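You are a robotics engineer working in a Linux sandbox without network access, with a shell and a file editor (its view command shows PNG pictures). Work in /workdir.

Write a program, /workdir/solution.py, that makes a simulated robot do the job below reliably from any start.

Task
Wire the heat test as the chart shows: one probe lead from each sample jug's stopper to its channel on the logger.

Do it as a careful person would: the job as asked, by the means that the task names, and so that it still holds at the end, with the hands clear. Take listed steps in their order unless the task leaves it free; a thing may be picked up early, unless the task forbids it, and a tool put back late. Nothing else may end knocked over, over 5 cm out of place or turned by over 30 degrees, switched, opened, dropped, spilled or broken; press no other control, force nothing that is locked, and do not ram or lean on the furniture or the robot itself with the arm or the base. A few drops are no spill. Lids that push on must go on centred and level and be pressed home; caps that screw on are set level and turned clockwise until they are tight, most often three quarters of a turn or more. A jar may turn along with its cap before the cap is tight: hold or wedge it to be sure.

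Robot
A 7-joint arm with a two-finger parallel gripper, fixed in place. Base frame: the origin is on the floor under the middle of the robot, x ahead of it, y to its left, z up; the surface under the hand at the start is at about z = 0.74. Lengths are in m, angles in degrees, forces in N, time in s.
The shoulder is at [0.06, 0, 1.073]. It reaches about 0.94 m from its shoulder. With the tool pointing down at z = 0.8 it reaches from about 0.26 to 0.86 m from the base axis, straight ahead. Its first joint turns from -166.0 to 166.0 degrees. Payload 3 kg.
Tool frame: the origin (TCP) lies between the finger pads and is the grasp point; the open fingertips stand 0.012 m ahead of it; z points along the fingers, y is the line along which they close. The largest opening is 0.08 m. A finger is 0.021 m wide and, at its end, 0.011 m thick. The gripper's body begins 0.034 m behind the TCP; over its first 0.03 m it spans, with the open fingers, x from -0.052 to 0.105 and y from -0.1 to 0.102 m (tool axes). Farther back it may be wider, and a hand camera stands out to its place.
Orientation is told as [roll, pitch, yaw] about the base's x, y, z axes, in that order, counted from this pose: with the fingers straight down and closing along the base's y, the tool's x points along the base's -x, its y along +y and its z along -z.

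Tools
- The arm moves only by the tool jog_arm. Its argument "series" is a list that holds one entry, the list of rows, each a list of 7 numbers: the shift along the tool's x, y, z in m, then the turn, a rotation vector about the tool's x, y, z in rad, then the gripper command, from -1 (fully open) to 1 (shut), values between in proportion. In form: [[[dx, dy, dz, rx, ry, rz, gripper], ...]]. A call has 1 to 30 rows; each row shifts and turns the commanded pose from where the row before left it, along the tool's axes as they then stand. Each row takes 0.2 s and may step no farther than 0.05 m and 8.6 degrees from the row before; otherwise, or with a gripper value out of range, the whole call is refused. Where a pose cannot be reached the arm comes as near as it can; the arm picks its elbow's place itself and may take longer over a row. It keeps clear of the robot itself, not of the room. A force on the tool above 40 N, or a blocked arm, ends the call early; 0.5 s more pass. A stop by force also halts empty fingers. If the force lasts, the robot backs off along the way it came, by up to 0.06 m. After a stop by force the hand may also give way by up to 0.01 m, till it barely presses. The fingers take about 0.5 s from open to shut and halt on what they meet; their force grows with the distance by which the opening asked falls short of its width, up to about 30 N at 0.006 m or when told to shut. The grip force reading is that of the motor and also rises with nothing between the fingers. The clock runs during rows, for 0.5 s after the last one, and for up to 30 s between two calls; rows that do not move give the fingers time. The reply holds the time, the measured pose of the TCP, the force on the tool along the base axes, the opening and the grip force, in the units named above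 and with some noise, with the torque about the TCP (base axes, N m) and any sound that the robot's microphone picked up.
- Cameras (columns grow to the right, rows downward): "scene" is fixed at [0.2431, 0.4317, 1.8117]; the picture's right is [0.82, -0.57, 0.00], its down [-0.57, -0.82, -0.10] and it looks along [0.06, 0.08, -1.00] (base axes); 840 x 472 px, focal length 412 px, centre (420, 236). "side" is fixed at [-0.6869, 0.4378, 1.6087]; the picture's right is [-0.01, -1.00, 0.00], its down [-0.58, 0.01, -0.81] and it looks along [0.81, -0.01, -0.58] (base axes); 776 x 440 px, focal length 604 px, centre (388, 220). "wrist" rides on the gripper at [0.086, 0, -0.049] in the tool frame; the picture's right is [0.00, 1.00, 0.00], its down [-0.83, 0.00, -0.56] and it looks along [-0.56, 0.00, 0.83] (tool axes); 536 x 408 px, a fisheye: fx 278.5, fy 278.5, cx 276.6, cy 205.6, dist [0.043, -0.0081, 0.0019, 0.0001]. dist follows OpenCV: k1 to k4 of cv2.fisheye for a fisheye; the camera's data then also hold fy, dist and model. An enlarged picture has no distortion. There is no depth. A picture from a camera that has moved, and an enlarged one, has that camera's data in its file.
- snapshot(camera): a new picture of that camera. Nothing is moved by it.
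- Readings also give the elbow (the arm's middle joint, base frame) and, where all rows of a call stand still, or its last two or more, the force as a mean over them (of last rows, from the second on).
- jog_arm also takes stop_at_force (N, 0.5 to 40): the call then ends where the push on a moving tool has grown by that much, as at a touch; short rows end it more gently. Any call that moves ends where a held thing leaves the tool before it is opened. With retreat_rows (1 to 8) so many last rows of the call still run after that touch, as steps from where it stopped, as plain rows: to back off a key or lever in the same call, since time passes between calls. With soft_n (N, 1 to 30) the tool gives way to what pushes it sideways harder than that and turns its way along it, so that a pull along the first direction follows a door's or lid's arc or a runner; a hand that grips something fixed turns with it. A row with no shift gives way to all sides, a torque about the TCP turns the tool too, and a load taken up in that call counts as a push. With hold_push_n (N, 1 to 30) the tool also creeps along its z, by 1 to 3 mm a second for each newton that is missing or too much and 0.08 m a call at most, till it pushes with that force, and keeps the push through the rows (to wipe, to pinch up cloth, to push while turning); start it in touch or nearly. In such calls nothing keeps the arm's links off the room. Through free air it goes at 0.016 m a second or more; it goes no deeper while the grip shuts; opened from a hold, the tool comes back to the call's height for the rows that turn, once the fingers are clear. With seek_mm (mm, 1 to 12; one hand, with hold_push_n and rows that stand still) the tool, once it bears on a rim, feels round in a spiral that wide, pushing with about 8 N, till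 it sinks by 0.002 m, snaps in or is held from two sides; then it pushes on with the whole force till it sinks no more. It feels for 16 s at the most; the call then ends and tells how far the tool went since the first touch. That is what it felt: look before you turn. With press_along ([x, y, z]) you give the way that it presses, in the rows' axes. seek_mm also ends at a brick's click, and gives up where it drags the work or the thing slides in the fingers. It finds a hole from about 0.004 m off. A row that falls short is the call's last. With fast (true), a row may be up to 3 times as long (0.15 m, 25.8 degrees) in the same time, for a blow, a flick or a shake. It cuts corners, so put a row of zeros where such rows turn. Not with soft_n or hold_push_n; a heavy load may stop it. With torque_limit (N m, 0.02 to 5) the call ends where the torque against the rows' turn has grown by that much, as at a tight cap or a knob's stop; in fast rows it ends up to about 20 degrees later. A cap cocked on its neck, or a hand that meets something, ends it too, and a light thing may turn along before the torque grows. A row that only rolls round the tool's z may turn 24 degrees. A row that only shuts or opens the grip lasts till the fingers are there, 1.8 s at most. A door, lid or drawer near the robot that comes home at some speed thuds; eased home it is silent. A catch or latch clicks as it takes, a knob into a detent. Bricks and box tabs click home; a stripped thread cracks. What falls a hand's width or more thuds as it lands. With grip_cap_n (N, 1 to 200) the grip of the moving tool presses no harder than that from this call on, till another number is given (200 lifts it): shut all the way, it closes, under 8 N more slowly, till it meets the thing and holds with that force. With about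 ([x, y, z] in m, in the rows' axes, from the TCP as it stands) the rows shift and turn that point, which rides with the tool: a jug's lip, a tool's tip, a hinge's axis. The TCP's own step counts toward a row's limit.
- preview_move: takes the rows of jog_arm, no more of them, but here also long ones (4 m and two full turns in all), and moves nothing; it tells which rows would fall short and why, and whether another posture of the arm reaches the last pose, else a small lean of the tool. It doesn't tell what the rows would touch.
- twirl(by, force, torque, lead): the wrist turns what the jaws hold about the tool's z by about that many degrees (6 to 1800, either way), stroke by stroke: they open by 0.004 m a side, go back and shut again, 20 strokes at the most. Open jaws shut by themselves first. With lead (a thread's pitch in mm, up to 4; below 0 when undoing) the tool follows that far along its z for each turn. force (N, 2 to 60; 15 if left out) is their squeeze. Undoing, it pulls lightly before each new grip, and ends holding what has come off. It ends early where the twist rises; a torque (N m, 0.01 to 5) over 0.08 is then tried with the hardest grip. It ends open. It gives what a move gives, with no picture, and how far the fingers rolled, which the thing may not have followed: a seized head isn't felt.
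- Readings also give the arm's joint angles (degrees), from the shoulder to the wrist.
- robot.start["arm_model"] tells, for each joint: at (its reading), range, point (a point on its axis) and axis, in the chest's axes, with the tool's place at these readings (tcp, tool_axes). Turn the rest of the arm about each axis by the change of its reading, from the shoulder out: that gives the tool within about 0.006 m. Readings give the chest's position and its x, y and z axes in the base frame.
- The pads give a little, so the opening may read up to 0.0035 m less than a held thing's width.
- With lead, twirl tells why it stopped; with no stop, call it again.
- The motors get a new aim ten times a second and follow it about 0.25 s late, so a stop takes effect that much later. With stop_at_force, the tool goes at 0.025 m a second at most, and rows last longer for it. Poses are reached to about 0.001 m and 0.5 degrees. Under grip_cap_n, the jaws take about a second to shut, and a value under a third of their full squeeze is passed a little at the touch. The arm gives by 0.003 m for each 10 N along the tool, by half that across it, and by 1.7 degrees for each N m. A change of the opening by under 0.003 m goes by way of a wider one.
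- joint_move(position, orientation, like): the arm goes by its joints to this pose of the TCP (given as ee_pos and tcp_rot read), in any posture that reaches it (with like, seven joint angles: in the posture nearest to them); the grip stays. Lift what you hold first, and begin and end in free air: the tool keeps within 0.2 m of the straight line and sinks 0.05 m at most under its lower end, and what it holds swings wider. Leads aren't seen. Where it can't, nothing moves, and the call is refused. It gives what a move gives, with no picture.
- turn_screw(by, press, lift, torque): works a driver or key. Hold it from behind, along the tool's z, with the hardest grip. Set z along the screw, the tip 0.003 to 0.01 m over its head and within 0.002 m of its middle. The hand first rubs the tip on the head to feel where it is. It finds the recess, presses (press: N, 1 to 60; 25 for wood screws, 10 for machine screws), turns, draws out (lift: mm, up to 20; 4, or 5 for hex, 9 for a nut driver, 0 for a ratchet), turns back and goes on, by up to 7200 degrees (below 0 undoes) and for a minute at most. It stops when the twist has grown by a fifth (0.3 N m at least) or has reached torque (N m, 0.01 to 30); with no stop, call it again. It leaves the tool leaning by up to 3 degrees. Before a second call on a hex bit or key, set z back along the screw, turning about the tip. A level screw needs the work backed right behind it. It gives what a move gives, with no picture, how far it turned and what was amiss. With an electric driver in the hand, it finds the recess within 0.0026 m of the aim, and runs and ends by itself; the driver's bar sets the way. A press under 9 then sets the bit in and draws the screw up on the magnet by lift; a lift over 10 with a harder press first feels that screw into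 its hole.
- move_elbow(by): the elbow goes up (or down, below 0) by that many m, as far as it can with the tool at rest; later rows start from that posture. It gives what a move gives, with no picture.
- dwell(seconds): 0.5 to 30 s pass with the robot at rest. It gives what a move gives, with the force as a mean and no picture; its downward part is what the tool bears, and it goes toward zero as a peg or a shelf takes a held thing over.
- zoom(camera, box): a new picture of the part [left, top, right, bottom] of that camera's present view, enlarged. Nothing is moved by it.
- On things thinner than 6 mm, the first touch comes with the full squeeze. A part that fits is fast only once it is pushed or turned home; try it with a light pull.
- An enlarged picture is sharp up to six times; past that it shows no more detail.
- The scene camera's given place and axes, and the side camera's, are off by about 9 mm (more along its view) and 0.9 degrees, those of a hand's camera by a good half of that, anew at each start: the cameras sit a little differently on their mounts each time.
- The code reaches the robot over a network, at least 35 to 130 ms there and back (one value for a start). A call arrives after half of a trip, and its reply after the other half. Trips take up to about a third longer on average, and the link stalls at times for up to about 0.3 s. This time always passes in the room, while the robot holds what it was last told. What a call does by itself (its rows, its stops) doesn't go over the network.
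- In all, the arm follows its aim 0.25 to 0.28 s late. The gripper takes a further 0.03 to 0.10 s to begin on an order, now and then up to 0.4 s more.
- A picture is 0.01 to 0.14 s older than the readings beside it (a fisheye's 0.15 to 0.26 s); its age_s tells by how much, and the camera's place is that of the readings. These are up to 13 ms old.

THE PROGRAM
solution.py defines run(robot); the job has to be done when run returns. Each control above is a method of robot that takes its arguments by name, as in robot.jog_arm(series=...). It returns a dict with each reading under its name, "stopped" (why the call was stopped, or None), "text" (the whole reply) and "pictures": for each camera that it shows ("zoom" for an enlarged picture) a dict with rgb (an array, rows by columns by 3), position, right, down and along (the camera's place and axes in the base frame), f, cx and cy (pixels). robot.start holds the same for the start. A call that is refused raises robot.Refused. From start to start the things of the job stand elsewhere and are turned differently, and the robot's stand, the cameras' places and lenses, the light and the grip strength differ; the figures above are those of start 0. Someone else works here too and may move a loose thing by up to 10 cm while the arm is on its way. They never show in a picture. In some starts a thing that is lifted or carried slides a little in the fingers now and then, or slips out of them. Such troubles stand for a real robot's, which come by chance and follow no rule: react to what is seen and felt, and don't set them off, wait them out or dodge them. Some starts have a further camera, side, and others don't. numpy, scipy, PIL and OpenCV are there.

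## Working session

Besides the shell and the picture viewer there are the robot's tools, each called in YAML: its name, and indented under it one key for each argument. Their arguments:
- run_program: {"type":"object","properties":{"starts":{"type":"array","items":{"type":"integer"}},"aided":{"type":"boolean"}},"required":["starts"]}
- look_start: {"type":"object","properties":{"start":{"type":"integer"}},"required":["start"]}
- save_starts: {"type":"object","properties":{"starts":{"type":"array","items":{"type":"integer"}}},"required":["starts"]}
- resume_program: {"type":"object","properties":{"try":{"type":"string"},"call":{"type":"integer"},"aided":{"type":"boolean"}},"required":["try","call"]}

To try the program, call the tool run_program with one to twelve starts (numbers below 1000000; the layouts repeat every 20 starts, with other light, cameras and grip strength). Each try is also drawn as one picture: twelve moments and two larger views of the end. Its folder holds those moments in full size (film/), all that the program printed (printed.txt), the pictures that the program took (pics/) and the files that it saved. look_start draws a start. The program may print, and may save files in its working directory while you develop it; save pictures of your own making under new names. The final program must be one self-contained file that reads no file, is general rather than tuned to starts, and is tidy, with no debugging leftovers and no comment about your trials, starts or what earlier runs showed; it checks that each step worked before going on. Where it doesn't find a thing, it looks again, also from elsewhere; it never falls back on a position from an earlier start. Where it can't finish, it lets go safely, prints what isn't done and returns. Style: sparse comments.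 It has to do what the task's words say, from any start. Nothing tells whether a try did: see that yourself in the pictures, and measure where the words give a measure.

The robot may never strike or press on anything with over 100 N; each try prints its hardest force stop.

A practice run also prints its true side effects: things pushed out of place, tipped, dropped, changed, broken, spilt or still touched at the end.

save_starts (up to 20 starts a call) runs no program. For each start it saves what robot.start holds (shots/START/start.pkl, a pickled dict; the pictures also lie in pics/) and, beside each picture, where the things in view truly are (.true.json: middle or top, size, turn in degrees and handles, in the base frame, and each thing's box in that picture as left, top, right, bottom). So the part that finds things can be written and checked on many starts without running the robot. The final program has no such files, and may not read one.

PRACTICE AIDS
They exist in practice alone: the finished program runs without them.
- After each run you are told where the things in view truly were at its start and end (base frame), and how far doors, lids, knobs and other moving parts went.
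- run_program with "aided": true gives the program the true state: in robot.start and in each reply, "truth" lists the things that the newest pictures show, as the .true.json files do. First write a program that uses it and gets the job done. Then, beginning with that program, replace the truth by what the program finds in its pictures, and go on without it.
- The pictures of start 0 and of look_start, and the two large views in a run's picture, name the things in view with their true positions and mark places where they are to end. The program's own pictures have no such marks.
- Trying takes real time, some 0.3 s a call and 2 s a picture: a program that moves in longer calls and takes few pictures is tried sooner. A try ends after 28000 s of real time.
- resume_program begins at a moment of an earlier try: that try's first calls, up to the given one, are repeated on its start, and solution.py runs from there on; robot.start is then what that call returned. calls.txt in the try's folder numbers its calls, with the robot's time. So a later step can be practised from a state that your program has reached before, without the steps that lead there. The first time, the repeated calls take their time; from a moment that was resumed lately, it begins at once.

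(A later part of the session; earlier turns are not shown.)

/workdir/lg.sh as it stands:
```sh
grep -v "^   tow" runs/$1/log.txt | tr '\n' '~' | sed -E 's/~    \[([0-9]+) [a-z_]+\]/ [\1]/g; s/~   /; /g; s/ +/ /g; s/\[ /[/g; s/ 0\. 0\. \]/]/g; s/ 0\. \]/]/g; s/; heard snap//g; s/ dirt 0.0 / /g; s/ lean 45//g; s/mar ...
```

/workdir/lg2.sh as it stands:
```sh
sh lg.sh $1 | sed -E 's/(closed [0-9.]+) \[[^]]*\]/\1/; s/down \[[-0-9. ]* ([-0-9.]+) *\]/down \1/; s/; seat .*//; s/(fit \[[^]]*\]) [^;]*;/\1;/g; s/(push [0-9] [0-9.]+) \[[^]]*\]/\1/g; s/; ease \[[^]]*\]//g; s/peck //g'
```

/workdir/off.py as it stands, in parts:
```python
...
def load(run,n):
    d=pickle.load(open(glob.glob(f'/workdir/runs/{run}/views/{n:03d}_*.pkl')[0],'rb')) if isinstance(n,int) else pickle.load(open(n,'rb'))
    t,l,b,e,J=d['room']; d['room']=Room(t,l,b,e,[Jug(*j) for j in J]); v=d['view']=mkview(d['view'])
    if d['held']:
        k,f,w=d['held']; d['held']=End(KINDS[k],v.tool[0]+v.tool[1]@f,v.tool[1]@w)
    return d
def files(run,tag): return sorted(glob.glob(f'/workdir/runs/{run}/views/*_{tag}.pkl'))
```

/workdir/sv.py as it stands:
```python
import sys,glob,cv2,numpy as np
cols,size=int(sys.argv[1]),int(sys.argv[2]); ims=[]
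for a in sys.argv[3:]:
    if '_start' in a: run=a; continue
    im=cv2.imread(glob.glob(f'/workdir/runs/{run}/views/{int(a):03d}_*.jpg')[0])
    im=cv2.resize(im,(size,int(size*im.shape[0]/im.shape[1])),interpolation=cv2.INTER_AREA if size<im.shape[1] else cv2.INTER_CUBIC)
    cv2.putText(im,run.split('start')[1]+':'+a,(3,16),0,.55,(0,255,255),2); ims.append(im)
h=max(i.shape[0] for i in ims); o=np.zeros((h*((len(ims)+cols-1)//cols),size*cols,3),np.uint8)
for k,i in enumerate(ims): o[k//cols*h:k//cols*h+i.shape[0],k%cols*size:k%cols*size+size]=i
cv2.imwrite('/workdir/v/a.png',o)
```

```bash
cd /workdir; cat src/e_inhand.py src/e_hold.py
```

```text
# ---------------------------------------------------------------- seeing an end in the fingers or in its hole

class Strip:
    """The picture along an end's supposed axis; distances count from the front of its body."""

    def __init__(self, view, end, step=0.0001):
        self.end, self.step = end, step
        self.sideways = unit(np.cross(end.front - view.place, end.way))
        self.upward = np.cross(self.sideways, end.way)
        self.foot, self.range = (view.place - end.front) @ np.column_stack([end.way, self.upward])
        sheet = Sheet(end.front, self.sideways, end.way, 0.02, 0.19, step)
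        self.ahead, self.aside = ((np.arange(n) - n // 2) * step for n in sheet.shape)
        self.colours = blur(view.sample(sheet.points())[0], 1.8)

    def rise(self, layer, inner, outer):
        """How much a layer grows in a millimetre towards the tip, within a band on both sides of the axis."""
        band = (np.abs(self.aside) >= inner) & (np.abs(self.aside) < outer)
        return ndimage.gaussian_filter1d(layer[:, band].mean(1), 1.5, order=1) * 0.001 / self.step

    def peak(self, profile, centre, slack):
        place, value = refined_peak(np.where(np.abs(self.ahead - centre) < slack, profile, -9)[None])
        return self.ahead[0] + place[0] * self.step, value

    def appears(self, ahead, up):
        return self.foot + (ahead - self.foot) * self.range / (self.range - up)

    def body_marks(self, slack):
        """Where the rear of the body or boot and the body's front appear, and how clear the fainter of them is."""
        kind = self.end.kind
        red, green, blue = np.moveaxis(np.log(self.colours + 14), -1, 0)
        if kind is PROBE:
            front, rear = self.rise(blue - red, 0, 0.0012), self.rise(red, 0, 0.0012)
            length = -self.appears(-kind.body, kind.radius)
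        else:
            front, rear = self.rise(green, 0, 0.0044), self.rise(-red, 0, 0.0012)
            length = -self.appears(-kind.body - kind.boot, 0.0025)
        support = np.roll(ndimage.maximum_filter1d(rear, int(0.006 / self.step)), int(length / self.step))
        front, sharp = self.peak(front, self.peak(np.minimum(front, 1.5) + 0.7 * support, 0, slack)[0], 0.001)
        rear, clear = self.peak(rear, front - length, 0.004)
        return rear, front, sharp, clear

    def tail_first(self, rear, front):
        """Whether it is darker before a probe's body than behind it, where the black boot should be."""
        shade, out = grey(self.colours[:, np.abs(self.aside) < 0.002]).mean(1), np.linspace(0.002, 0.005, 9)
        return np.interp(front + out, self.ahead, shade).mean() < np.interp(rear - out, self.ahead, shade).mean()

    def plug_aside(self, front):
        """How far to the side a plug's body lies."""
        across = np.log(self.colours[(self.ahead < front - 0.0015) & (self.ahead > front - 0.005), :, 1] + 14).mean(0)
        slope, half = np.gradient(across), int(0.0058 / self.step)
        left, right = np.argmax(-slope[:len(slope) // 2 - half // 2]), np.argmax(slope[::-1][:len(slope) // 2 - half // 2])
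        plausible = abs(len(slope) - left - right - 2 * half) * self.step < 0.0012
        return (left - right) / 2 * self.step if plausible else 0.0

    def tip_mark(self, front):
        """Where a probe's point appears before a light ground, along and across, and how clearly."""
        ahead, aside = np.mgrid[-25:26, -25:26] * self.step
        shape = blur((ahead < 0.00035) & (np.abs(aside) < np.minimum(0.0007 - 0.45 * ahead, self.end.kind.pin_radius)), 1)
        slopes = np.gradient(np.log(grey(self.colours) + 14))
        steepness = np.hypot(*slopes) + 0.015
        score = sum(cv2.filter2D(slope / steepness, -1, -normal) for slope, normal in zip(slopes, np.gradient(shape)))
        near = (np.abs(self.ahead - front - self.end.kind.pin - 0.003) < 0.009)[:, None] & (np.abs(self.aside) < 0.007)
        (col, row), value = refined_peak(np.where(near, score, 0))
        return self.ahead[0] + row * self.step, self.aside[0] + col * self.step, value / np.hypot(*np.gradient(shape)).sum()


def held_end(view, guess, over_stopper=False):
    """How an end sits in the fingers, or None where it can't be made out.

    A probe's slant shows in how its point is foreshortened, where that stands against the stopper.
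    """
    kind, strip = guess.kind, Strip(view, guess)
    rear, front, sharp, clear = strip.body_marks(0.016)
    tip, aside, plain = strip.tip_mark(front) if over_stopper else (0, 0, 0)
    print("   marks", kind.name, (np.array([rear, front, tip, aside]) * 1000).round(2), np.round([sharp, clear, plain], 2))
    if sharp < 0.3 or (kind is PROBE and strip.tail_first(rear, front)):
        return None
    if plain < 0.55:
        return End(kind, guess.along(front) + (strip.plug_aside(front) if kind is PLUG else 0) * strip.sideways, guess.way)
    parts, pivot = np.array([-kind.body, 0, kind.pin]), front - kind.grip

    def misses(x):
        ahead, up, pitch = x
        radii = np.array([kind.radius - 0.0005, kind.pin_radius if strip.foot + pitch * strip.range > ahead else kind.radius, 0])
        outline = strip.appears(ahead + parts * np.cos(pitch) - radii * np.sin(pitch), up + parts * np.sin(pitch) + radii)
        return np.r_[(outline - [rear, front, tip]) * [0.5 * (clear > 0.8), 1, 1] / 0.0002, (up + (pivot - ahead) * pitch) / 0.0007, pitch / 0.15]

    fit = least_squares(misses, [front, 0, 0], x_scale=[0.001, 0.001, 0.03])
    ahead, up, pitch = fit.x
    print("   fit", (fit.x * [1000, 1000, 57.3]).round(1), round(fit.cost, 1), fit.fun.round(1))
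    return End(kind, guess.along(ahead) + up * strip.upward + aside * strip.sideways,
               unit(guess.way + np.tan(pitch) * strip.upward))


def sight_socket(view, socket, room):
    """Where a socket appears from close above it, or None where it isn't there."""
    sheet = Sheet(socket, room.right, -Z, 0.04, 0.055, 0.00025)
    place, value = refined_peak(match(grey(view.sample(sheet.points())[0]), socket_picture(sheet.step)))
    return view.hit(view.project(sheet.point(*place)), socket[2]) if value > 0.6 else None


def seat_gap(view, home):
    """How far an end stands out from where it is when seated, or None where it isn't seen there."""
    kind, strip = home.kind, Strip(view, home, 0.0002)
    length = kind.body + kind.boot
    boots = strip.rise(-np.log(strip.colours[..., 0] + 14), 0, 0.0015)
    shade = strip.colours[:, np.abs(strip.aside) < 0.003].mean(1)
    body = yellowness(shade) > 0.25 if kind is PROBE else (greenness(shade) < 0.05) & (grey(shade) < 0.6 * grey(shade).max())
    gaps = np.arange(-0.004, kind.pin, 0.0002)
    ends = np.interp(strip.appears(-gaps - length, 0.0025), strip.ahead, boots)
    filled = np.interp(strip.appears(-gaps[:, None] - np.linspace(0.2, 0.9, 9) * kind.body, kind.radius), strip.ahead, body).mean(1)
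    best = np.argmax(ends * (filled > 0.7))
    print("   seat", kind.name, round(gaps[best] * 1000, 1), round(ends[best], 2), round(filled[best], 2))
    return gaps[best] if ends[best] > 0.25 and filled[best] > 0.7 else None


# ---------------------------------------------------------------- choosing how to take hold

LEANS = (45, 40)
TOUCH_HEIGHT = 0.016
OVER_CABLES = 0.0042
SELF_SQUARING = np.radians(46)


@dataclass(frozen=True)
class Handle:
    """A part of a lead to close the fingers on, along from the front of an end's body."""
    along: float
    radius: float
    firm: bool = False
    cost: float = 0.0

    @property
    def thin(self):
        return self.radius < 0.003


@dataclass
class Pinch:
    """A way to take hold. A firm one holds an end for insertion; the others only serve to shift it."""
    handle: Handle
    place: np.ndarray
    axes: np.ndarray
    opening: float
    raised: bool
    dirt: float
    cost: float

    @property
    def way(self):
        return unit(flat(self.axes[:, 0]))

    @property
    def on_cable(self):
        return self.handle.radius == CABLE_RADIUS

    def like(self, other):
        return dist(self.place, other.place) < 0.006 and self.way @ other.way > 0.95


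def hover_offset(room):
    return 0.06 * Z - 0.03 * room.back


def both_sides(middle, way, along, aside):
    """Points that fill a strip reaching to both sides of a line."""
    ahead, out = np.meshgrid(np.arange(-along, along + 1e-6, 0.0015), np.arange(-aside, aside + 1e-6, 0.0015))
    return middle + np.multiply.outer(ahead, way) + np.multiply.outer(out, np.cross(Z, way))


def pinches_on(handle, spot, line, length, litter, bench, hand):
    """The ways to close the fingers on a handle that lies along a line at a spot; length is what it has to each side."""
    room, (low, tall), found = hand.room, litter, []
    skews = np.radians(np.arange(-180, 180, 5))
    slants = np.arccos(np.abs(np.cos(skews)))
    halves = np.minimum(0.009 * np.tan(slants) + handle.radius / (np.cos(slants) + 1e-6), length)
    usable = (np.abs(skews) if handle.firm else slants * handle.thin) < SELF_SQUARING
    skews, slants, halves = (values[usable & (halves < 0.037)] for values in (skews, slants, halves))
    ways = np.array([heading(bearing(line) + skew) for skew in skews])
    # An end that the fingers turn square also slides forward.
    places = flat(spot + np.outer(0.005 * slants * handle.firm, line)) + (room.table + TOUCH_HEIGHT) * Z
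    for lean in LEANS:
        frames = np.array([hold(way, lean) for way in ways])
        gaps = np.min([hand.hand_gap(places + offset, frames, 0.04)[0] for offset in (0, 0.02 * Z, hover_offset(room))], 0)
        for i in np.flatnonzero(gaps > 0.005):
            place, way = places[i], ways[i]
            under_wrist = bench.at(tall, both_sides(place - 0.072 * way, way, 0.012, 0.018)).max() * (lean > 43)
            cost = handle.cost + slants[i] + max(0.015 - gaps[i], 0) / 0.015 + 2 * max(-way @ room.back, 0)
            cost += 0.02 * (LEANS[0] - lean) + 0.6 * under_wrist
            for spare in (0.0055, 0.009) if handle.thin else (0.003, 0.0055):
                half = halves[i] + spare
                cables = bench.at(low, both_sides(place, way, 0.006, half + 0.013)).max()
                ends = bench.at(tall, both_sides(place, way, 0.012, half + 0.015)).max()
                raised = cables > 0.2 and slants[i] < 0.2 and not handle.firm and not handle.thin
                dirt = max(cables * (0.1 if raised else 1), ends)
                found.append(Pinch(handle, place + raised * OVER_CABLES * Z, frames[i], min(2 * half, 0.08), raised, dirt,
                                   cost + 8 * dirt - 60 * spare))
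    return found


def pinches(end, bench, hand, tried):
    """The ways to pick an end up, the best first."""
    kind, litter, found = end.kind, bench.litter(end), []
    handles = [Handle(-kind.grip, kind.radius, firm=True)]
    handles += [Handle(shift - kind.body / 2, kind.radius, cost=2.5 + 40 * abs(shift)) for shift in (0, 0.007, -0.007)]
    if kind is PROBE:
        handles.append(Handle(0.55 * kind.pin, kind.pin_radius, cost=3.5))
    for handle in handles:
        if not found or found[0].cost > handle.cost - 0.3:
            length = max(kind.pin - handle.along, handle.along + kind.body + kind.boot)
            for pinch in pinches_on(handle, end.along(handle.along), end.way, length, litter, bench, hand):
                pinch.cost += 1.5 * sum(pinch.like(other) for other in tried)
                found.append(pinch)
            found.sort(key=lambda pinch: pinch.cost)
    return found


def cable_pinches(end, bench, hand, tried, far):
    """The ways to take an end's cable, the best first: close to the end, or as far along as it is seen."""
    steps, found = 80 if far else 32, []
    points, litter = bench.cable(end, steps), bench.litter(end, steps)
    strength = ndimage.uniform_filter1d(bench.at(bench.light * bench.on_bench, points), 3, mode="nearest")
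    seen = np.flatnonzero(np.r_[strength < 0.2, True])[0]
    breadth = np.array([bench.at(bench.light, both_sides(b, unit(a - b), 0.006, 0.009)).sum() for a, b in zip(points, points[1:])])
    for i in range(2, seen - 2, 2):
        doubled = max(breadth[i - 1] / (np.median(breadth[:seen]) + 1e-6) - 1.15, 0)
        along = -end.kind.body - end.kind.boot - i * CABLE_STRIDE
        handle = Handle(along, CABLE_RADIUS, cost=4.2 + 0.08 * (seen - i if far else i) + 4 * doubled)
        found += pinches_on(handle, points[i], unit(points[i - 1] - points[i + 1]), 0.05, litter, bench, hand)
    for pinch in found:
        pinch.cost += 1.5 * sum(pinch.like(other) for other in tried)
    return sorted(found, key=lambda pinch: pinch.cost)


def drag_goal(pinch, spot, slack, bench, hand):
    """Where to drag a pinched cable so that what trails from a spot, a length of slack behind, comes to lie free."""
    room = hand.room
    litter = blur(np.maximum.reduce([bench.light, bench.dark, bench.yellow]), 0.015 / bench.sheet.step)
    start_gap = hand.hand_gap(pinch.place, pinch.axes, 0.01)[0][0]
    best, best_cost = pinch.place, np.inf
    for angle, distance in itertools.product(np.radians(np.arange(0, 360, 15)), np.arange(0.04, 0.19, 0.02)):
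        path = pinch.place + np.outer([0.1, 0.25, 0.5, 0.75, 1], distance * heading(angle))
        pull = flat(path[-1] - spot)
        drawn = max(np.linalg.norm(pull) - slack, 0)
        lying = spot + drawn * unit(pull)
        right, back, _ = room.local(lying)
        cost = 12 * bench.at(litter, lying[None])[0] + abs(back - 0.6 * room.edge) / 0.04 + max(abs(right) - 0.25, 0) / 0.06
        cost += max(room.edge + 0.025 - room.local(path[-1])[1], 0) / 0.005 + max(0.05 - drawn, 0) / 0.02 + distance / 0.2
        if cost < best_cost and hand.hand_gap(path, pinch.axes, 0.01)[0].min() > min(start_gap, 0.012):
            best, best_cost = path[-1], cost
    return best


def clear_spots(held, tool, lying, bench, hand):
    """Places to lay a held end where it can then be taken firmly, the nearest first, each with the tool's pose."""
    kind, room, step = held.kind, hand.room, 0.002
    sheet = Sheet(room.at(0, (room.edge - 0.07) / 2, 0), room.right, -room.back, 0.7, -room.edge - 0.07, step)
    points = sheet.points()
    low, tall = (bench.at(layer, points) for layer in bench.litter(lying))
    low += 0.5 * bench.at(~bench.on_bench * 1.0, points)
    stencil = Sheet(np.zeros(3), room.right, -room.back, 0.18, 0.18, step).points()
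    choices = []
    for angle in np.radians(np.arange(-90, 91, 15)):
        way = heading(bearing(room.back) + angle)
        ahead, aside = stencil @ way, np.abs(stencil @ np.cross(Z, way))
        area = (aside < 0.011) & (ahead > -kind.body) & (ahead < kind.body / 2 + kind.pin + 0.004)
        area |= (aside < 0.034) & (np.abs(ahead) < 0.018)
        behind = (aside < 0.015) & (ahead < 0) & (ahead > -0.09)
        dirt = sum(cv2.filter2D(layer, -1, mask.astype(np.float32), borderType=cv2.BORDER_REPLICATE)
                   for layer, mask in ((low + tall, area), (0.05 * tall, behind)))[::4, ::4]
        places, spin = points[::4, ::4], np.arccos(np.clip(way @ held.way, -1, 1))
        brink = np.maximum(room.edge + 0.06 - room.local(places)[..., 1], 0)
        cost = np.sqrt(np.maximum(dirt, 0)) + np.linalg.norm(flat(places - held.middle), axis=-1) / 0.04 + spin + brink / 0.005
        choices += [(cost.flat[i], places.reshape(-1, 3)[i], way) for i in np.argsort(cost, axis=None)[:150]]
    for _, place, way in sorted(choices, key=lambda choice: choice[0]):
        spin = turn(Z, np.degrees(bearing(way) - bearing(held.way)))
        goal = flat(place) + spin @ (tool[0] - flat(held.middle)), spin @ tool[1]
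        regrip = [place + height * Z for height in (TOUCH_HEIGHT, 0.06)]
        eased = hold(unit(way + 0.25 * room.back), LEANS[0])
        if hand.hand_gap(*goal)[0][0] > 0.012 and hand.hand_gap(regrip, eased, 0.04)[0].min() > 0.02:
            yield End(kind, place + kind.radius * Z + way * kind.body / 2, way), goal
```

```bash
cd /workdir; python sv.py 3 500 022_start40 72 73 82 83 92 67; grep -n "" runs/022_start40/log.txt | grep -v "   tow" | sed -n '/462.6/,/565.2/p' | head -40
```

```text
140:# 462.6 probe 3 [ 0.039 -0.257] 95 0.83 cost -0.2
141:    [40 look_closer]
142:   refit 0.87  
143:   skew 5
144:   pinch firm  open 0.026 dirt 0.0 lean 45
145:   down [-0.1 -0.5 -0. ]
146:   closed 0.0114 [ 0.3 -0.6  0.2]
147:    [41 inspect]
148:   marks probe [-32.99   1.15   0.     0.  ] [1.75 2.41 0.  ]
155:    [42 line_up]
156:    [43 inspect]
157:   marks probe [-33.69  -1.83  45.     0.57] [1.42 2.17 0.82]
158:   fit [-1.3  0.2  4.8] 8.7 [-3.2  1.3  0.2 -2.2  0.6]
159:    [44 inspect]
160:   marks probe [-33.39  -0.48  45.12  -0.2 ] [1.31 1.99 0.73]
161:   fit [-0.  -0.6  1.8] 4.4 [-2.2  0.9  0.3 -1.7  0.2]
162:   peck 0 0 False 6.7 [0.1, -0.4, 0.8]
163:   ease [0.1 0.  0. ]
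164:   heard snap
165:   push 1 45.0 [-0.2, -0.7, 19.6]
166:    [45 jug_views]
167:    [46 bench_views]
168:   moved probe 4 [ 0.063 -0.118] [ 0.065 -0.095] 0.75
169:# 565.2 probe 4 [ 0.065 -0.095] 88 0.75 cost 3.2
```

View /workdir/v/a.png

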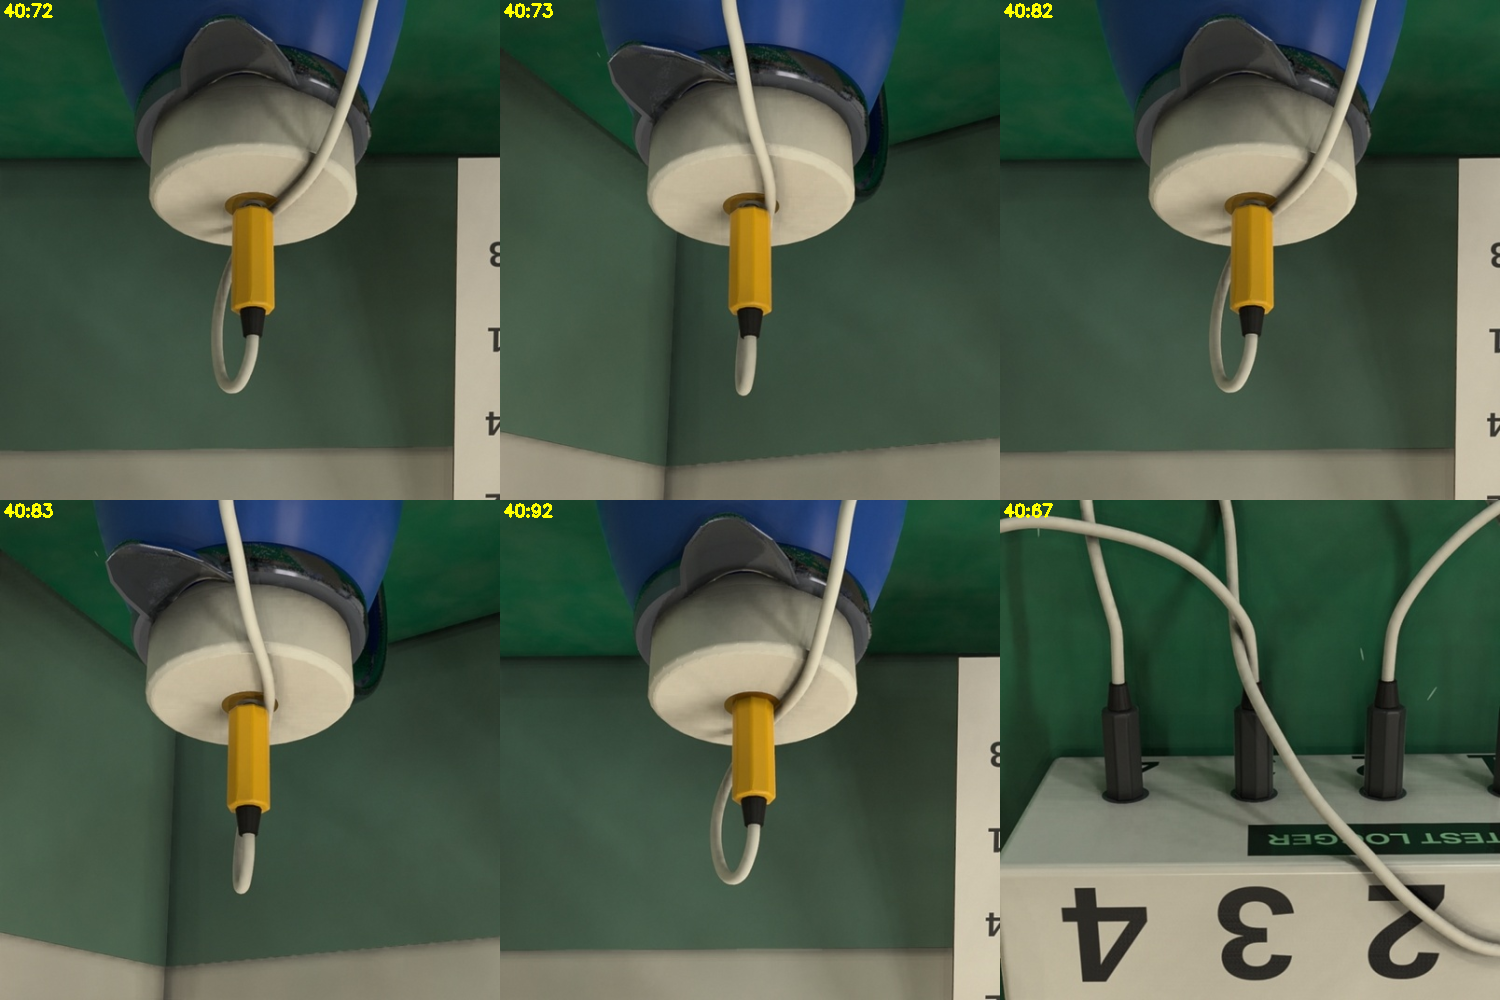

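```bash
cd /workdir; grep -v "   tow" runs/022_start40/log.txt | sed -n '/STANDS OUT/,$p' | grep -vE "seat |gap_seen" | cut -c1-160; tail -75 runs/022_start40/calls.txt | cut -c1-170 | head -50
```

```text
   STANDS OUT probe 3
   ease [ 2.6 -0.   0. ]
   ease [ 0.9 -0.2  0. ]
   push 0 42.0 [1.0, 0.4, 2.5]
   ease [0.1 1.  0. ]
   push 0 42.6 [-0.6, 0.6, 19.1]
   ease [ 0.2 -0.3  0. ]
   push 0 43.3 [-0.1, 0.0, 17.2]
Not yet: a probe had to be pressed home again.
   recover 0.0796 [ 0.338 -0.     0.304]
   STANDS OUT probe 3
   ease [ 0.1 -0.   0. ]
   push 0 41.7 [-0.2, 0.7, 0.5]
   ease [-0.  1.  0.]
   push 0 42.6 [2.2, 1.0, 20.7]
   STOP stopped in row 1: the force on the tool passed its limit at 40 N (the readings are from af [0.1, 0.5, 0.4]
   ease [-0.   0.1  0. ]
   push 0 44.9 [-1.2, 0.2, 13.6]
Not yet: a probe had to be pressed home again.
   recover 0.0796 [ 0.339 -0.     0.306]
All leads are wired as the chart shows.
   wall 1501 cpu 61
628 977.2 s dwell
629 977.3 s zoom
630 979.0 s joint_move
631 980.1 s dwell
632 980.3 s zoom
633 982.8 s joint_move
634 984.4 s joint_move
635 985.5 s dwell
636 985.6 s zoom
637 986.9 s jog_arm
638 989.1 s joint_move
639 991.1 s joint_move
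640 994.7 s jog_arm
641 995.5 s jog_arm
642 996.7 s dwell
643 997.5 s jog_arm
644 998.6 s dwell
645 1000.8 s jog_arm
646 1001.8 s jog_arm
647 1003.2 s dwell
648 1006.2 s jog_arm
649 1007.6 s dwell
650 1010.7 s jog_arm
651 1012.8 s jog_arm
652 1013.8 s jog_arm
653 1014.7 s jog_arm
654 1015.8 s dwell
655 1016.7 s jog_arm
656 1017.8 s dwell
657 1019.4 s jog_arm
658 1020.5 s dwell
659 1022.1 s jog_arm
660 1023.2 s dwell
661 1024.7 s jog_arm
662 1025.7 s jog_arm
663 1027.1 s dwell
664 1030.0 s jog_arm
665 1031.6 s jog_arm
666 1035.1 s jog_arm
667 1036.5 s jog_arm
668 1039.2 s jog_arm
669 1040.2 s jog_arm
670 1042.8 s joint_move
671 1044.8 s joint_move
672 1045.9 s dwell
673 1046.0 s zoom
674 1047.4 s joint_move
675 1048.5 s dwell
676 1048.6 s zoom
677 1050.0 s joint_move
```

```bash
cd /workdir; sh lg2.sh 022_start41 | cut -c1-520
```

```text
 [0 find_logger] [1] [2] [3] [4] [5] [6] [7] [8]; calibrated 8 0.09 [-0.3116 1.0821 -6.7008 2.9445 7.0104 1.5899] [9]; JUG MOVED [-0.3266 0.0426 0.2435] [-0.3377 0.0432 0.244 ] [10] [11] [12] [13]
# 61.7 plug 1 [-0.03 -0.06] -120 0.75 cost 2.7 [14]; refit 0.73 ; skew 150; pinch (-14, 0.006) open 0.035; down 0.7; closed 0.0111; laid at [0.026 -0.135] -90 [15] [16]
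# 121.7 plug 4 [0.164 -0.054] 117 0.69 cost 5.0 [17]; refit 0.8 ; skew 80; pinch (-7, 0.006) open 0.069; down 19.
Not yet: the hand can't get down to the bench.; recover 0.0685 [0.158 -0.057 0.035] [18] [19]
# 160.2 plug 1 [0.028 -0.136] -98 0.74 cost -0.1 [20]; refit 0.77 ; skew 5; pinch firm open 0.025; down 1.4; closed 0.011 [21]; m[-37.51 0.61] [22]; m[-37.41 0.7]; socket [-0.2 -0.5]; 0 0 T 2.2; -1 0 F 5.0; push 0 10.1; push 0 10.8; push 1 14.2 [23] [24]
# 273.9 plug 2 [-0.197 -0.201] -60 0.73 cost -0.3 [25]; refit 0.78 ; skew 0; pinch firm open 0.023; down 0.6; closed 0.0107 [26]; m[-37.3 -0.69] [27]; m[-36.1 0.33] [1. 1.4]; socket [-0.3 -0.6]; 0 0 F 6.1; push 1 13.8 [28] [29]; moved probe 2 [-0.168 -0.247] [-0.173 -0.236] 0.75
# 358.3 plug 3 [0.157 -0.165] 84 0.74 cost -0.3 [30]; refit 0.78 ; skew 0; pinch firm open 0.023; down 0.8; closed 0.0106 [31]; m[-37.12 -0.43] [32]; m[-36.38 0.18]; socket [-0.3 -0.6]; 0 0 F 5.9; push 1 13.7 [33] [34]
# 463.4 plug 4 [0.165 -0.054] 118 0.69 cost 6.4 [35]; refit 0.79 ; skew 85; pinch (-7, 0.006) open 0.069; down 1.2; closed 0.0483; heard thud; STOP stopped in row 3: the held thing left the tool; the commanded pose is now the measured one [0.0, -0.1, 1.3]
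Not yet: the lead has slipped out of the fingers.; recover 0.0 [0.153 -0.157 0.109] [36] [37]; moved plug 4 [0.166 -0.054] [0.128 -0.166] 0.77
# 514.5 plug 4 [0.128 -0.166] -196 0.77 cost 1.4 [38]; refit 0.8 ; skew 30; pinch firm open 0.035; down 2.; closed 0.0104 [39]; m[-34.49 2.7] [40]; m[-35.98 1.3]; socket [-0.3 -0.5]; 0 0 T 1.5; -1 0 F 4.9; push 0 11.5; push 1 15.3 [41] [42]
# 631.5 probe 2 [-0.173 -0.236] -52 0.75 cost -0.3 [43]; refit 0.87 ; skew 0; pinch firm open 0.024; down 1.9; closed 0.0116 [44]; m[-34.13 -0.55] [45] [46]; m[-33.69 -0.51 45.57 -0.36] [1.52 1.75 0.77]; fit [-0.2 0.4 2.4]; 0 0 F 7.8; push 1 45.4 [47] [48]
# 723.2 probe 3 [0.151 -0.218] 80 0.72 cost -0.3 [49]; refit 0.88 ; skew 0; pinch firm open 0.024; down 0.6; closed 0.0114 [50]; m[-34.88 -0.73] [51] [52]; m[-33.5 -0.26 45.96 0.84] [1.41 1.68 0.77]; fit [0. 0.5 2.7]; 0 0 F 7.1; push 1 44.2 [53] [54]
# 811.9 probe 1 [-0.056 -0.104] -121 0.74 cost 2.5 [55]; refit 0.88 ; skew 160; pinch (-16, 0.0065) open 0.031; down -0.1; closed 0.012; laid at [-0.062 -0.159] -90 [56] [57]
# 864.6 probe 1 [-0.061 -0.159] -91 0.78 cost -0.3 [58]; refit 0.87 ; skew 0; pinch firm open 0.024; down 1.; closed 0.0118 [59]; m[-32.74 1.17] [60] [61]; m[-32.18 1.27 47.24 -1.22] [1.46 1.63 0.79]; fit [1.5 0.5 2. ]; 0 0 F 8.1; push 1 44.8 [62] [63]
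# 950.5 probe 4 [0.185 -0.092] 106 0.64 cost 3.9 [64]; refit 0.88 ; skew 170; pinch (-9, 0.0065) raised open 0.027 dirt 0.1; down 0.7; closed 0.0117; laid at [0.21 -0.151] 90 [65] [66]
# 1000.4 probe 4 [0.212 -0.15 ] 84 0.62 cost 3.0 [67]; refit 0.87 ; skew 0; pinch (-16, 0.0065) raised open 0.024 dirt 0.1; down 0.7; closed 0.0117; laid at [0.194 -0.127] 75 [68] [69]
# 1046.7 probe 4 [0.193 -0.126] 73 0.63 cost -0.2 [70]; refit 0.88 ; skew 0; pinch firm open 0.024; down -0.5; closed 0.0118 [71]; m[-33.22 0.69] [72] [73]; m[-33.97 -0.57 44.05 0.42] [1.47 1.88 0.8 ]; fit [-0.5 -0.6 -0.8]; 0 0 F 7.7; push 1 44.3 [74]
All leads are wired as the chart shows.; wall 1608 cpu 79
```

```bash
cd /workdir; sed -n 278,312p src/f_job.py; python sv.py 3 500 022_start41 17 35 16 34 36 38
```

```text
        self.way_back = hand.pose()[0]
        return width

    def take(self, lead, end, pinch):
        """Picks an end up; tells whether it is held well enough to be put in."""
        hand, room, kind, handle = self.hand, self.room, end.kind, pinch.handle
        square = self.close_on(pinch) < 2 * handle.radius + 0.001
        place = hand.pose()[0]
        if square:
            way = pinch.way * np.sign(pinch.way @ end.way)
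            end = End(kind, flat(place) - way * handle.along + (room.table + kind.radius) * Z, way)
        self.grasp(end)
        other = PROBE if kind is PLUG else PLUG
        hand.tether = (self.home(lead, other) if other in lead.seated else lead.ends[other]).tail
        return handle.firm and square and place[2] < room.table + TOUCH_HEIGHT + 0.0035

    def grasp(self, end):
        """Notes how an end sits in the hand."""
        place, axes = self.hand.pose()
        self.held = End(end.kind, axes.T @ (end.front - place), axes.T @ end.way)
        self.hand.load = self.held.along(np.linspace(-end.kind.body, end.kind.pin, 6))

    def in_hand(self):
        place, axes = self.hand.pose()
        return End(self.held.kind, place + axes @ self.held.front, axes @ self.held.way)

    def inspect(self, over_stopper=False):
        """Looks how the end sits in the fingers now; gives the picture."""
        self.hand.rest()
        if self.hand.reading["grip_width"] < HOLDING_WIDTH:
            raise Trouble("the end has slipped out of the fingers")
        guess = self.in_hand()
        view = self.hand.picture(guess.along(guess.kind.pin / 2 - 0.018), 0.055)
        end = held_end(view, guess, over_stopper)
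        if end is None:
```

View /workdir/v/a.png

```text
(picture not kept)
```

```bash
cd /workdir; python - <<'E'
import glob,re,numpy as np
rows=[]
for f in sorted(glob.glob('runs/022_*/log.txt')):
    for l in open(f):
        if l.startswith('   tow'):
            p=l.split()
            rows.append([float(x) for x in p[1:7]]+[int(f.split('start')[1][:2])])
r=np.array(rows); print(len(r), 'stopped',r[:,0].sum())
print('force',np.percentile(r[:,1],[50,90,99,100]))
print('drift',np.percentile(r[:,2],[50,90,99,100]))
print('planned gap',np.percentile(r[:,4],[0,1,10,50]))
print('actual gap',np.percentile(r[:,5],[0,1,10,50]))
print(r[np.argsort(r[:,5])[:12]])
rows=[]
for f in sorted(glob.glob('runs/022_*/log.txt')):
    t=open(f).read()
    pl=re.findall(r'marks probe \[[^]]*\] \[([^]]*)\]',t)
    pl=[float(x.split()[2]) for x in pl]; pl=[x for x in pl if x>0]
    print(f[5:16], pl, 'pecks', len(re.findall('peck',t)), 'closed', re.findall(r'closed ([0-9.]+)',t))
E
```

```text
573 stopped 2.0
force [0.8 1.3 1.8 2.2]
drift [0.09  0.24  0.384 0.7  ]
planned gap [ 21.    63.88 103.   139.  ]
actual gap [ 21.    64.88 102.   138.  ]
[[0.0e+00 1.2e+00 3.0e-02 1.0e+00 2.1e+01 2.1e+01 5.8e+01]
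 [0.0e+00 4.0e-01 1.3e-01 1.0e+00 3.8e+01 3.7e+01 4.1e+01]
 [0.0e+00 1.0e+00 5.0e-02 1.0e+00 5.8e+01 5.7e+01 5.8e+01]
 [0.0e+00 8.0e-01 6.0e-02 2.0e+00 5.7e+01 5.9e+01 5.4e+01]
 [0.0e+00 6.0e-01 2.8e-01 1.0e+00 6.1e+01 6.0e+01 4.1e+01]
 [0.0e+00 2.0e-01 6.0e-02 3.0e+00 6.0e+01 6.2e+01 4.5e+01]
 [0.0e+00 9.0e-01 1.0e-02 3.0e+00 6.5e+01 6.6e+01 4.5e+01]
 [0.0e+00 5.0e-01 7.0e-02 1.0e+00 6.8e+01 6.8e+01 4.1e+01]
 [0.0e+00 4.0e-01 2.0e-02 0.0e+00 7.4e+01 7.4e+01 5.8e+01]
 [0.0e+00 8.0e-01 2.0e-02 2.0e+00 7.3e+01 7.4e+01 5.4e+01]
 [0.0e+00 1.1e+00 6.0e-02 1.0e+00 7.4e+01 7.5e+01 4.1e+01]
 [0.0e+00 9.0e-01 1.0e-02 2.0e+00 7.5e+01 7.7e+01 4.5e+01]]
022_start40 [0.79, 0.82, 0.73, 0.8, 0.79, 0.82] pecks 8 closed ['0.0103', '0.0103', '0.0109', '0.0106', '0.0117', '0.0114', '0.0117', '0.0118', '0.0026', '0.0115']
022_start41 [0.77, 0.77, 0.79, 0.8] pecks 10 closed ['0.0111', '0.011', '0.0107', '0.0106', '0.0483', '0.0104', '0.0116', '0.0114', '0.012', '0.0118', '0.0117', '0.0117', '0.0118']
022_start43 [0.76, 0.76, 0.79, 0.78] pecks 8 closed ['0.0116', '0.0104', '0.0107', '0.0102', '0.011', '0.0114', '0.0112', '0.0118', '0.0317', '0.0114', '0.0119']
022_start45 [0.8, 0.81, 0.8, 0.83, 0.83] pecks 15 closed ['0.0103', '0.0106', '0.0101', '0.0107', '0.0105', '0.0106', '0.0102', '0.0116', '0.0115', '0.0119', '0.0115', '0.0114']
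022_start47 [0.77, 0.79, 0.81, 0.8] pecks 8 closed ['0.0017', '0.0105', '0.0109', '0.0264', '0.0108', '0.011', '0.0103', '0.0114', '0.0113', '0.0118', '0.0118']
022_start49 [0.78, 0.74, 0.78, 0.8] pecks 8 closed ['0.0108', '0.0276', '0.0101', '0.0107', '0.0104', '0.0107', '0.0115', '0.0116', '0.0116', '0.0001', '0.0018', '0.0117']
022_start54 [0.75, 0.78, 0.4, 0.83, 0.77] pecks 8 closed ['0.0105', '0.0106', '0.01', '0.0102', '0.0105', '0.0117', '0.0116', '0.0114', '0.0025', '0.0016', '0.0116']
022_start58 [0.71, 0.79, 0.83, 0.83] pecks 8 closed ['0.0109', '0.0106', '0.0111', '0.0105', '0.0111', '0.0119', '0.0119', '0.0029', '0.0118', '0.0022', '0.012']
```

```bash
cd /workdir; python - <<'E'
import off, cv2, numpy as np
print(off.files('022_start41')[9:13] if callable(getattr(off,'files',None)) else '')
v=off.load('022_start41',11)
v=v[0] if isinstance(v,tuple) else v
im=np.clip(v.rgb,0,255).astype(np.uint8)[::-1,::-1,::-1]
print(im.shape)
cv2.imwrite('v/a.png',cv2.resize(im,None,fx=1.5,fy=1.5,interpolation=cv2.INTER_CUBIC))
E
```

```text
Traceback (most recent call last):
  File "<stdin>", line 2, in <module>
TypeError: files() missing 1 required positional argument: 'tag'
```

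View /workdir/v/a.png

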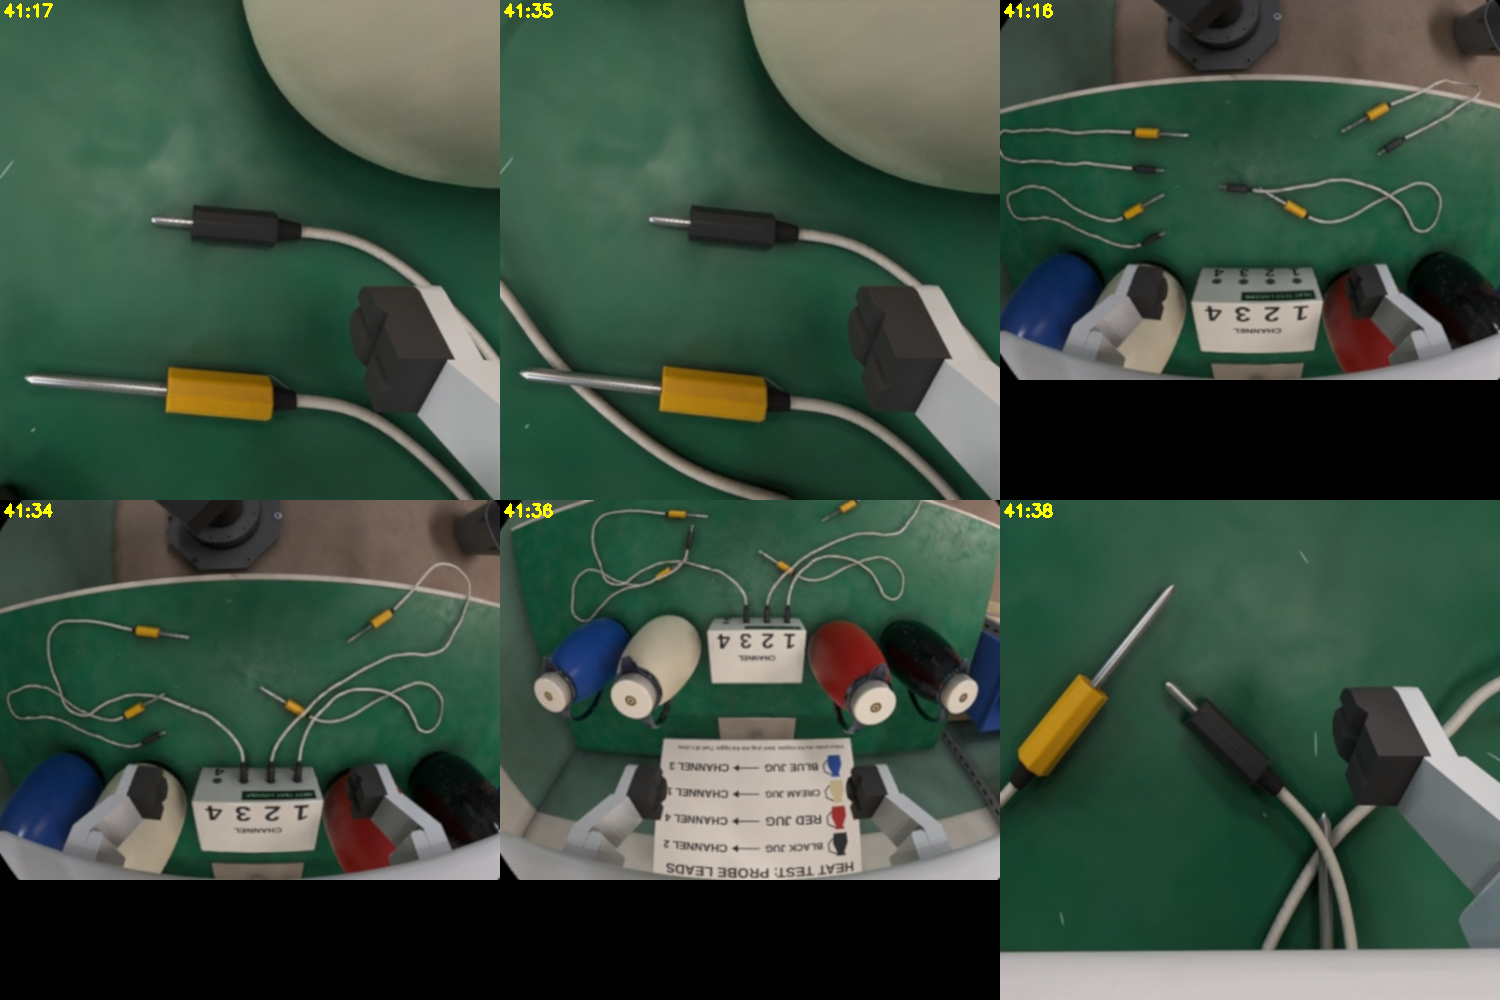

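```bash
cd /workdir; grep -n "find_channels" runs/022_start41/log.txt; python sv.py 1 1100 022_start41 10; python - <<'E'
import cv2
im=cv2.imread('/workdir/v/a.png'); cv2.imwrite('/workdir/v/a.png', im[::-1,::-1])
E
```

```text
13:    [10 find_channels]
```

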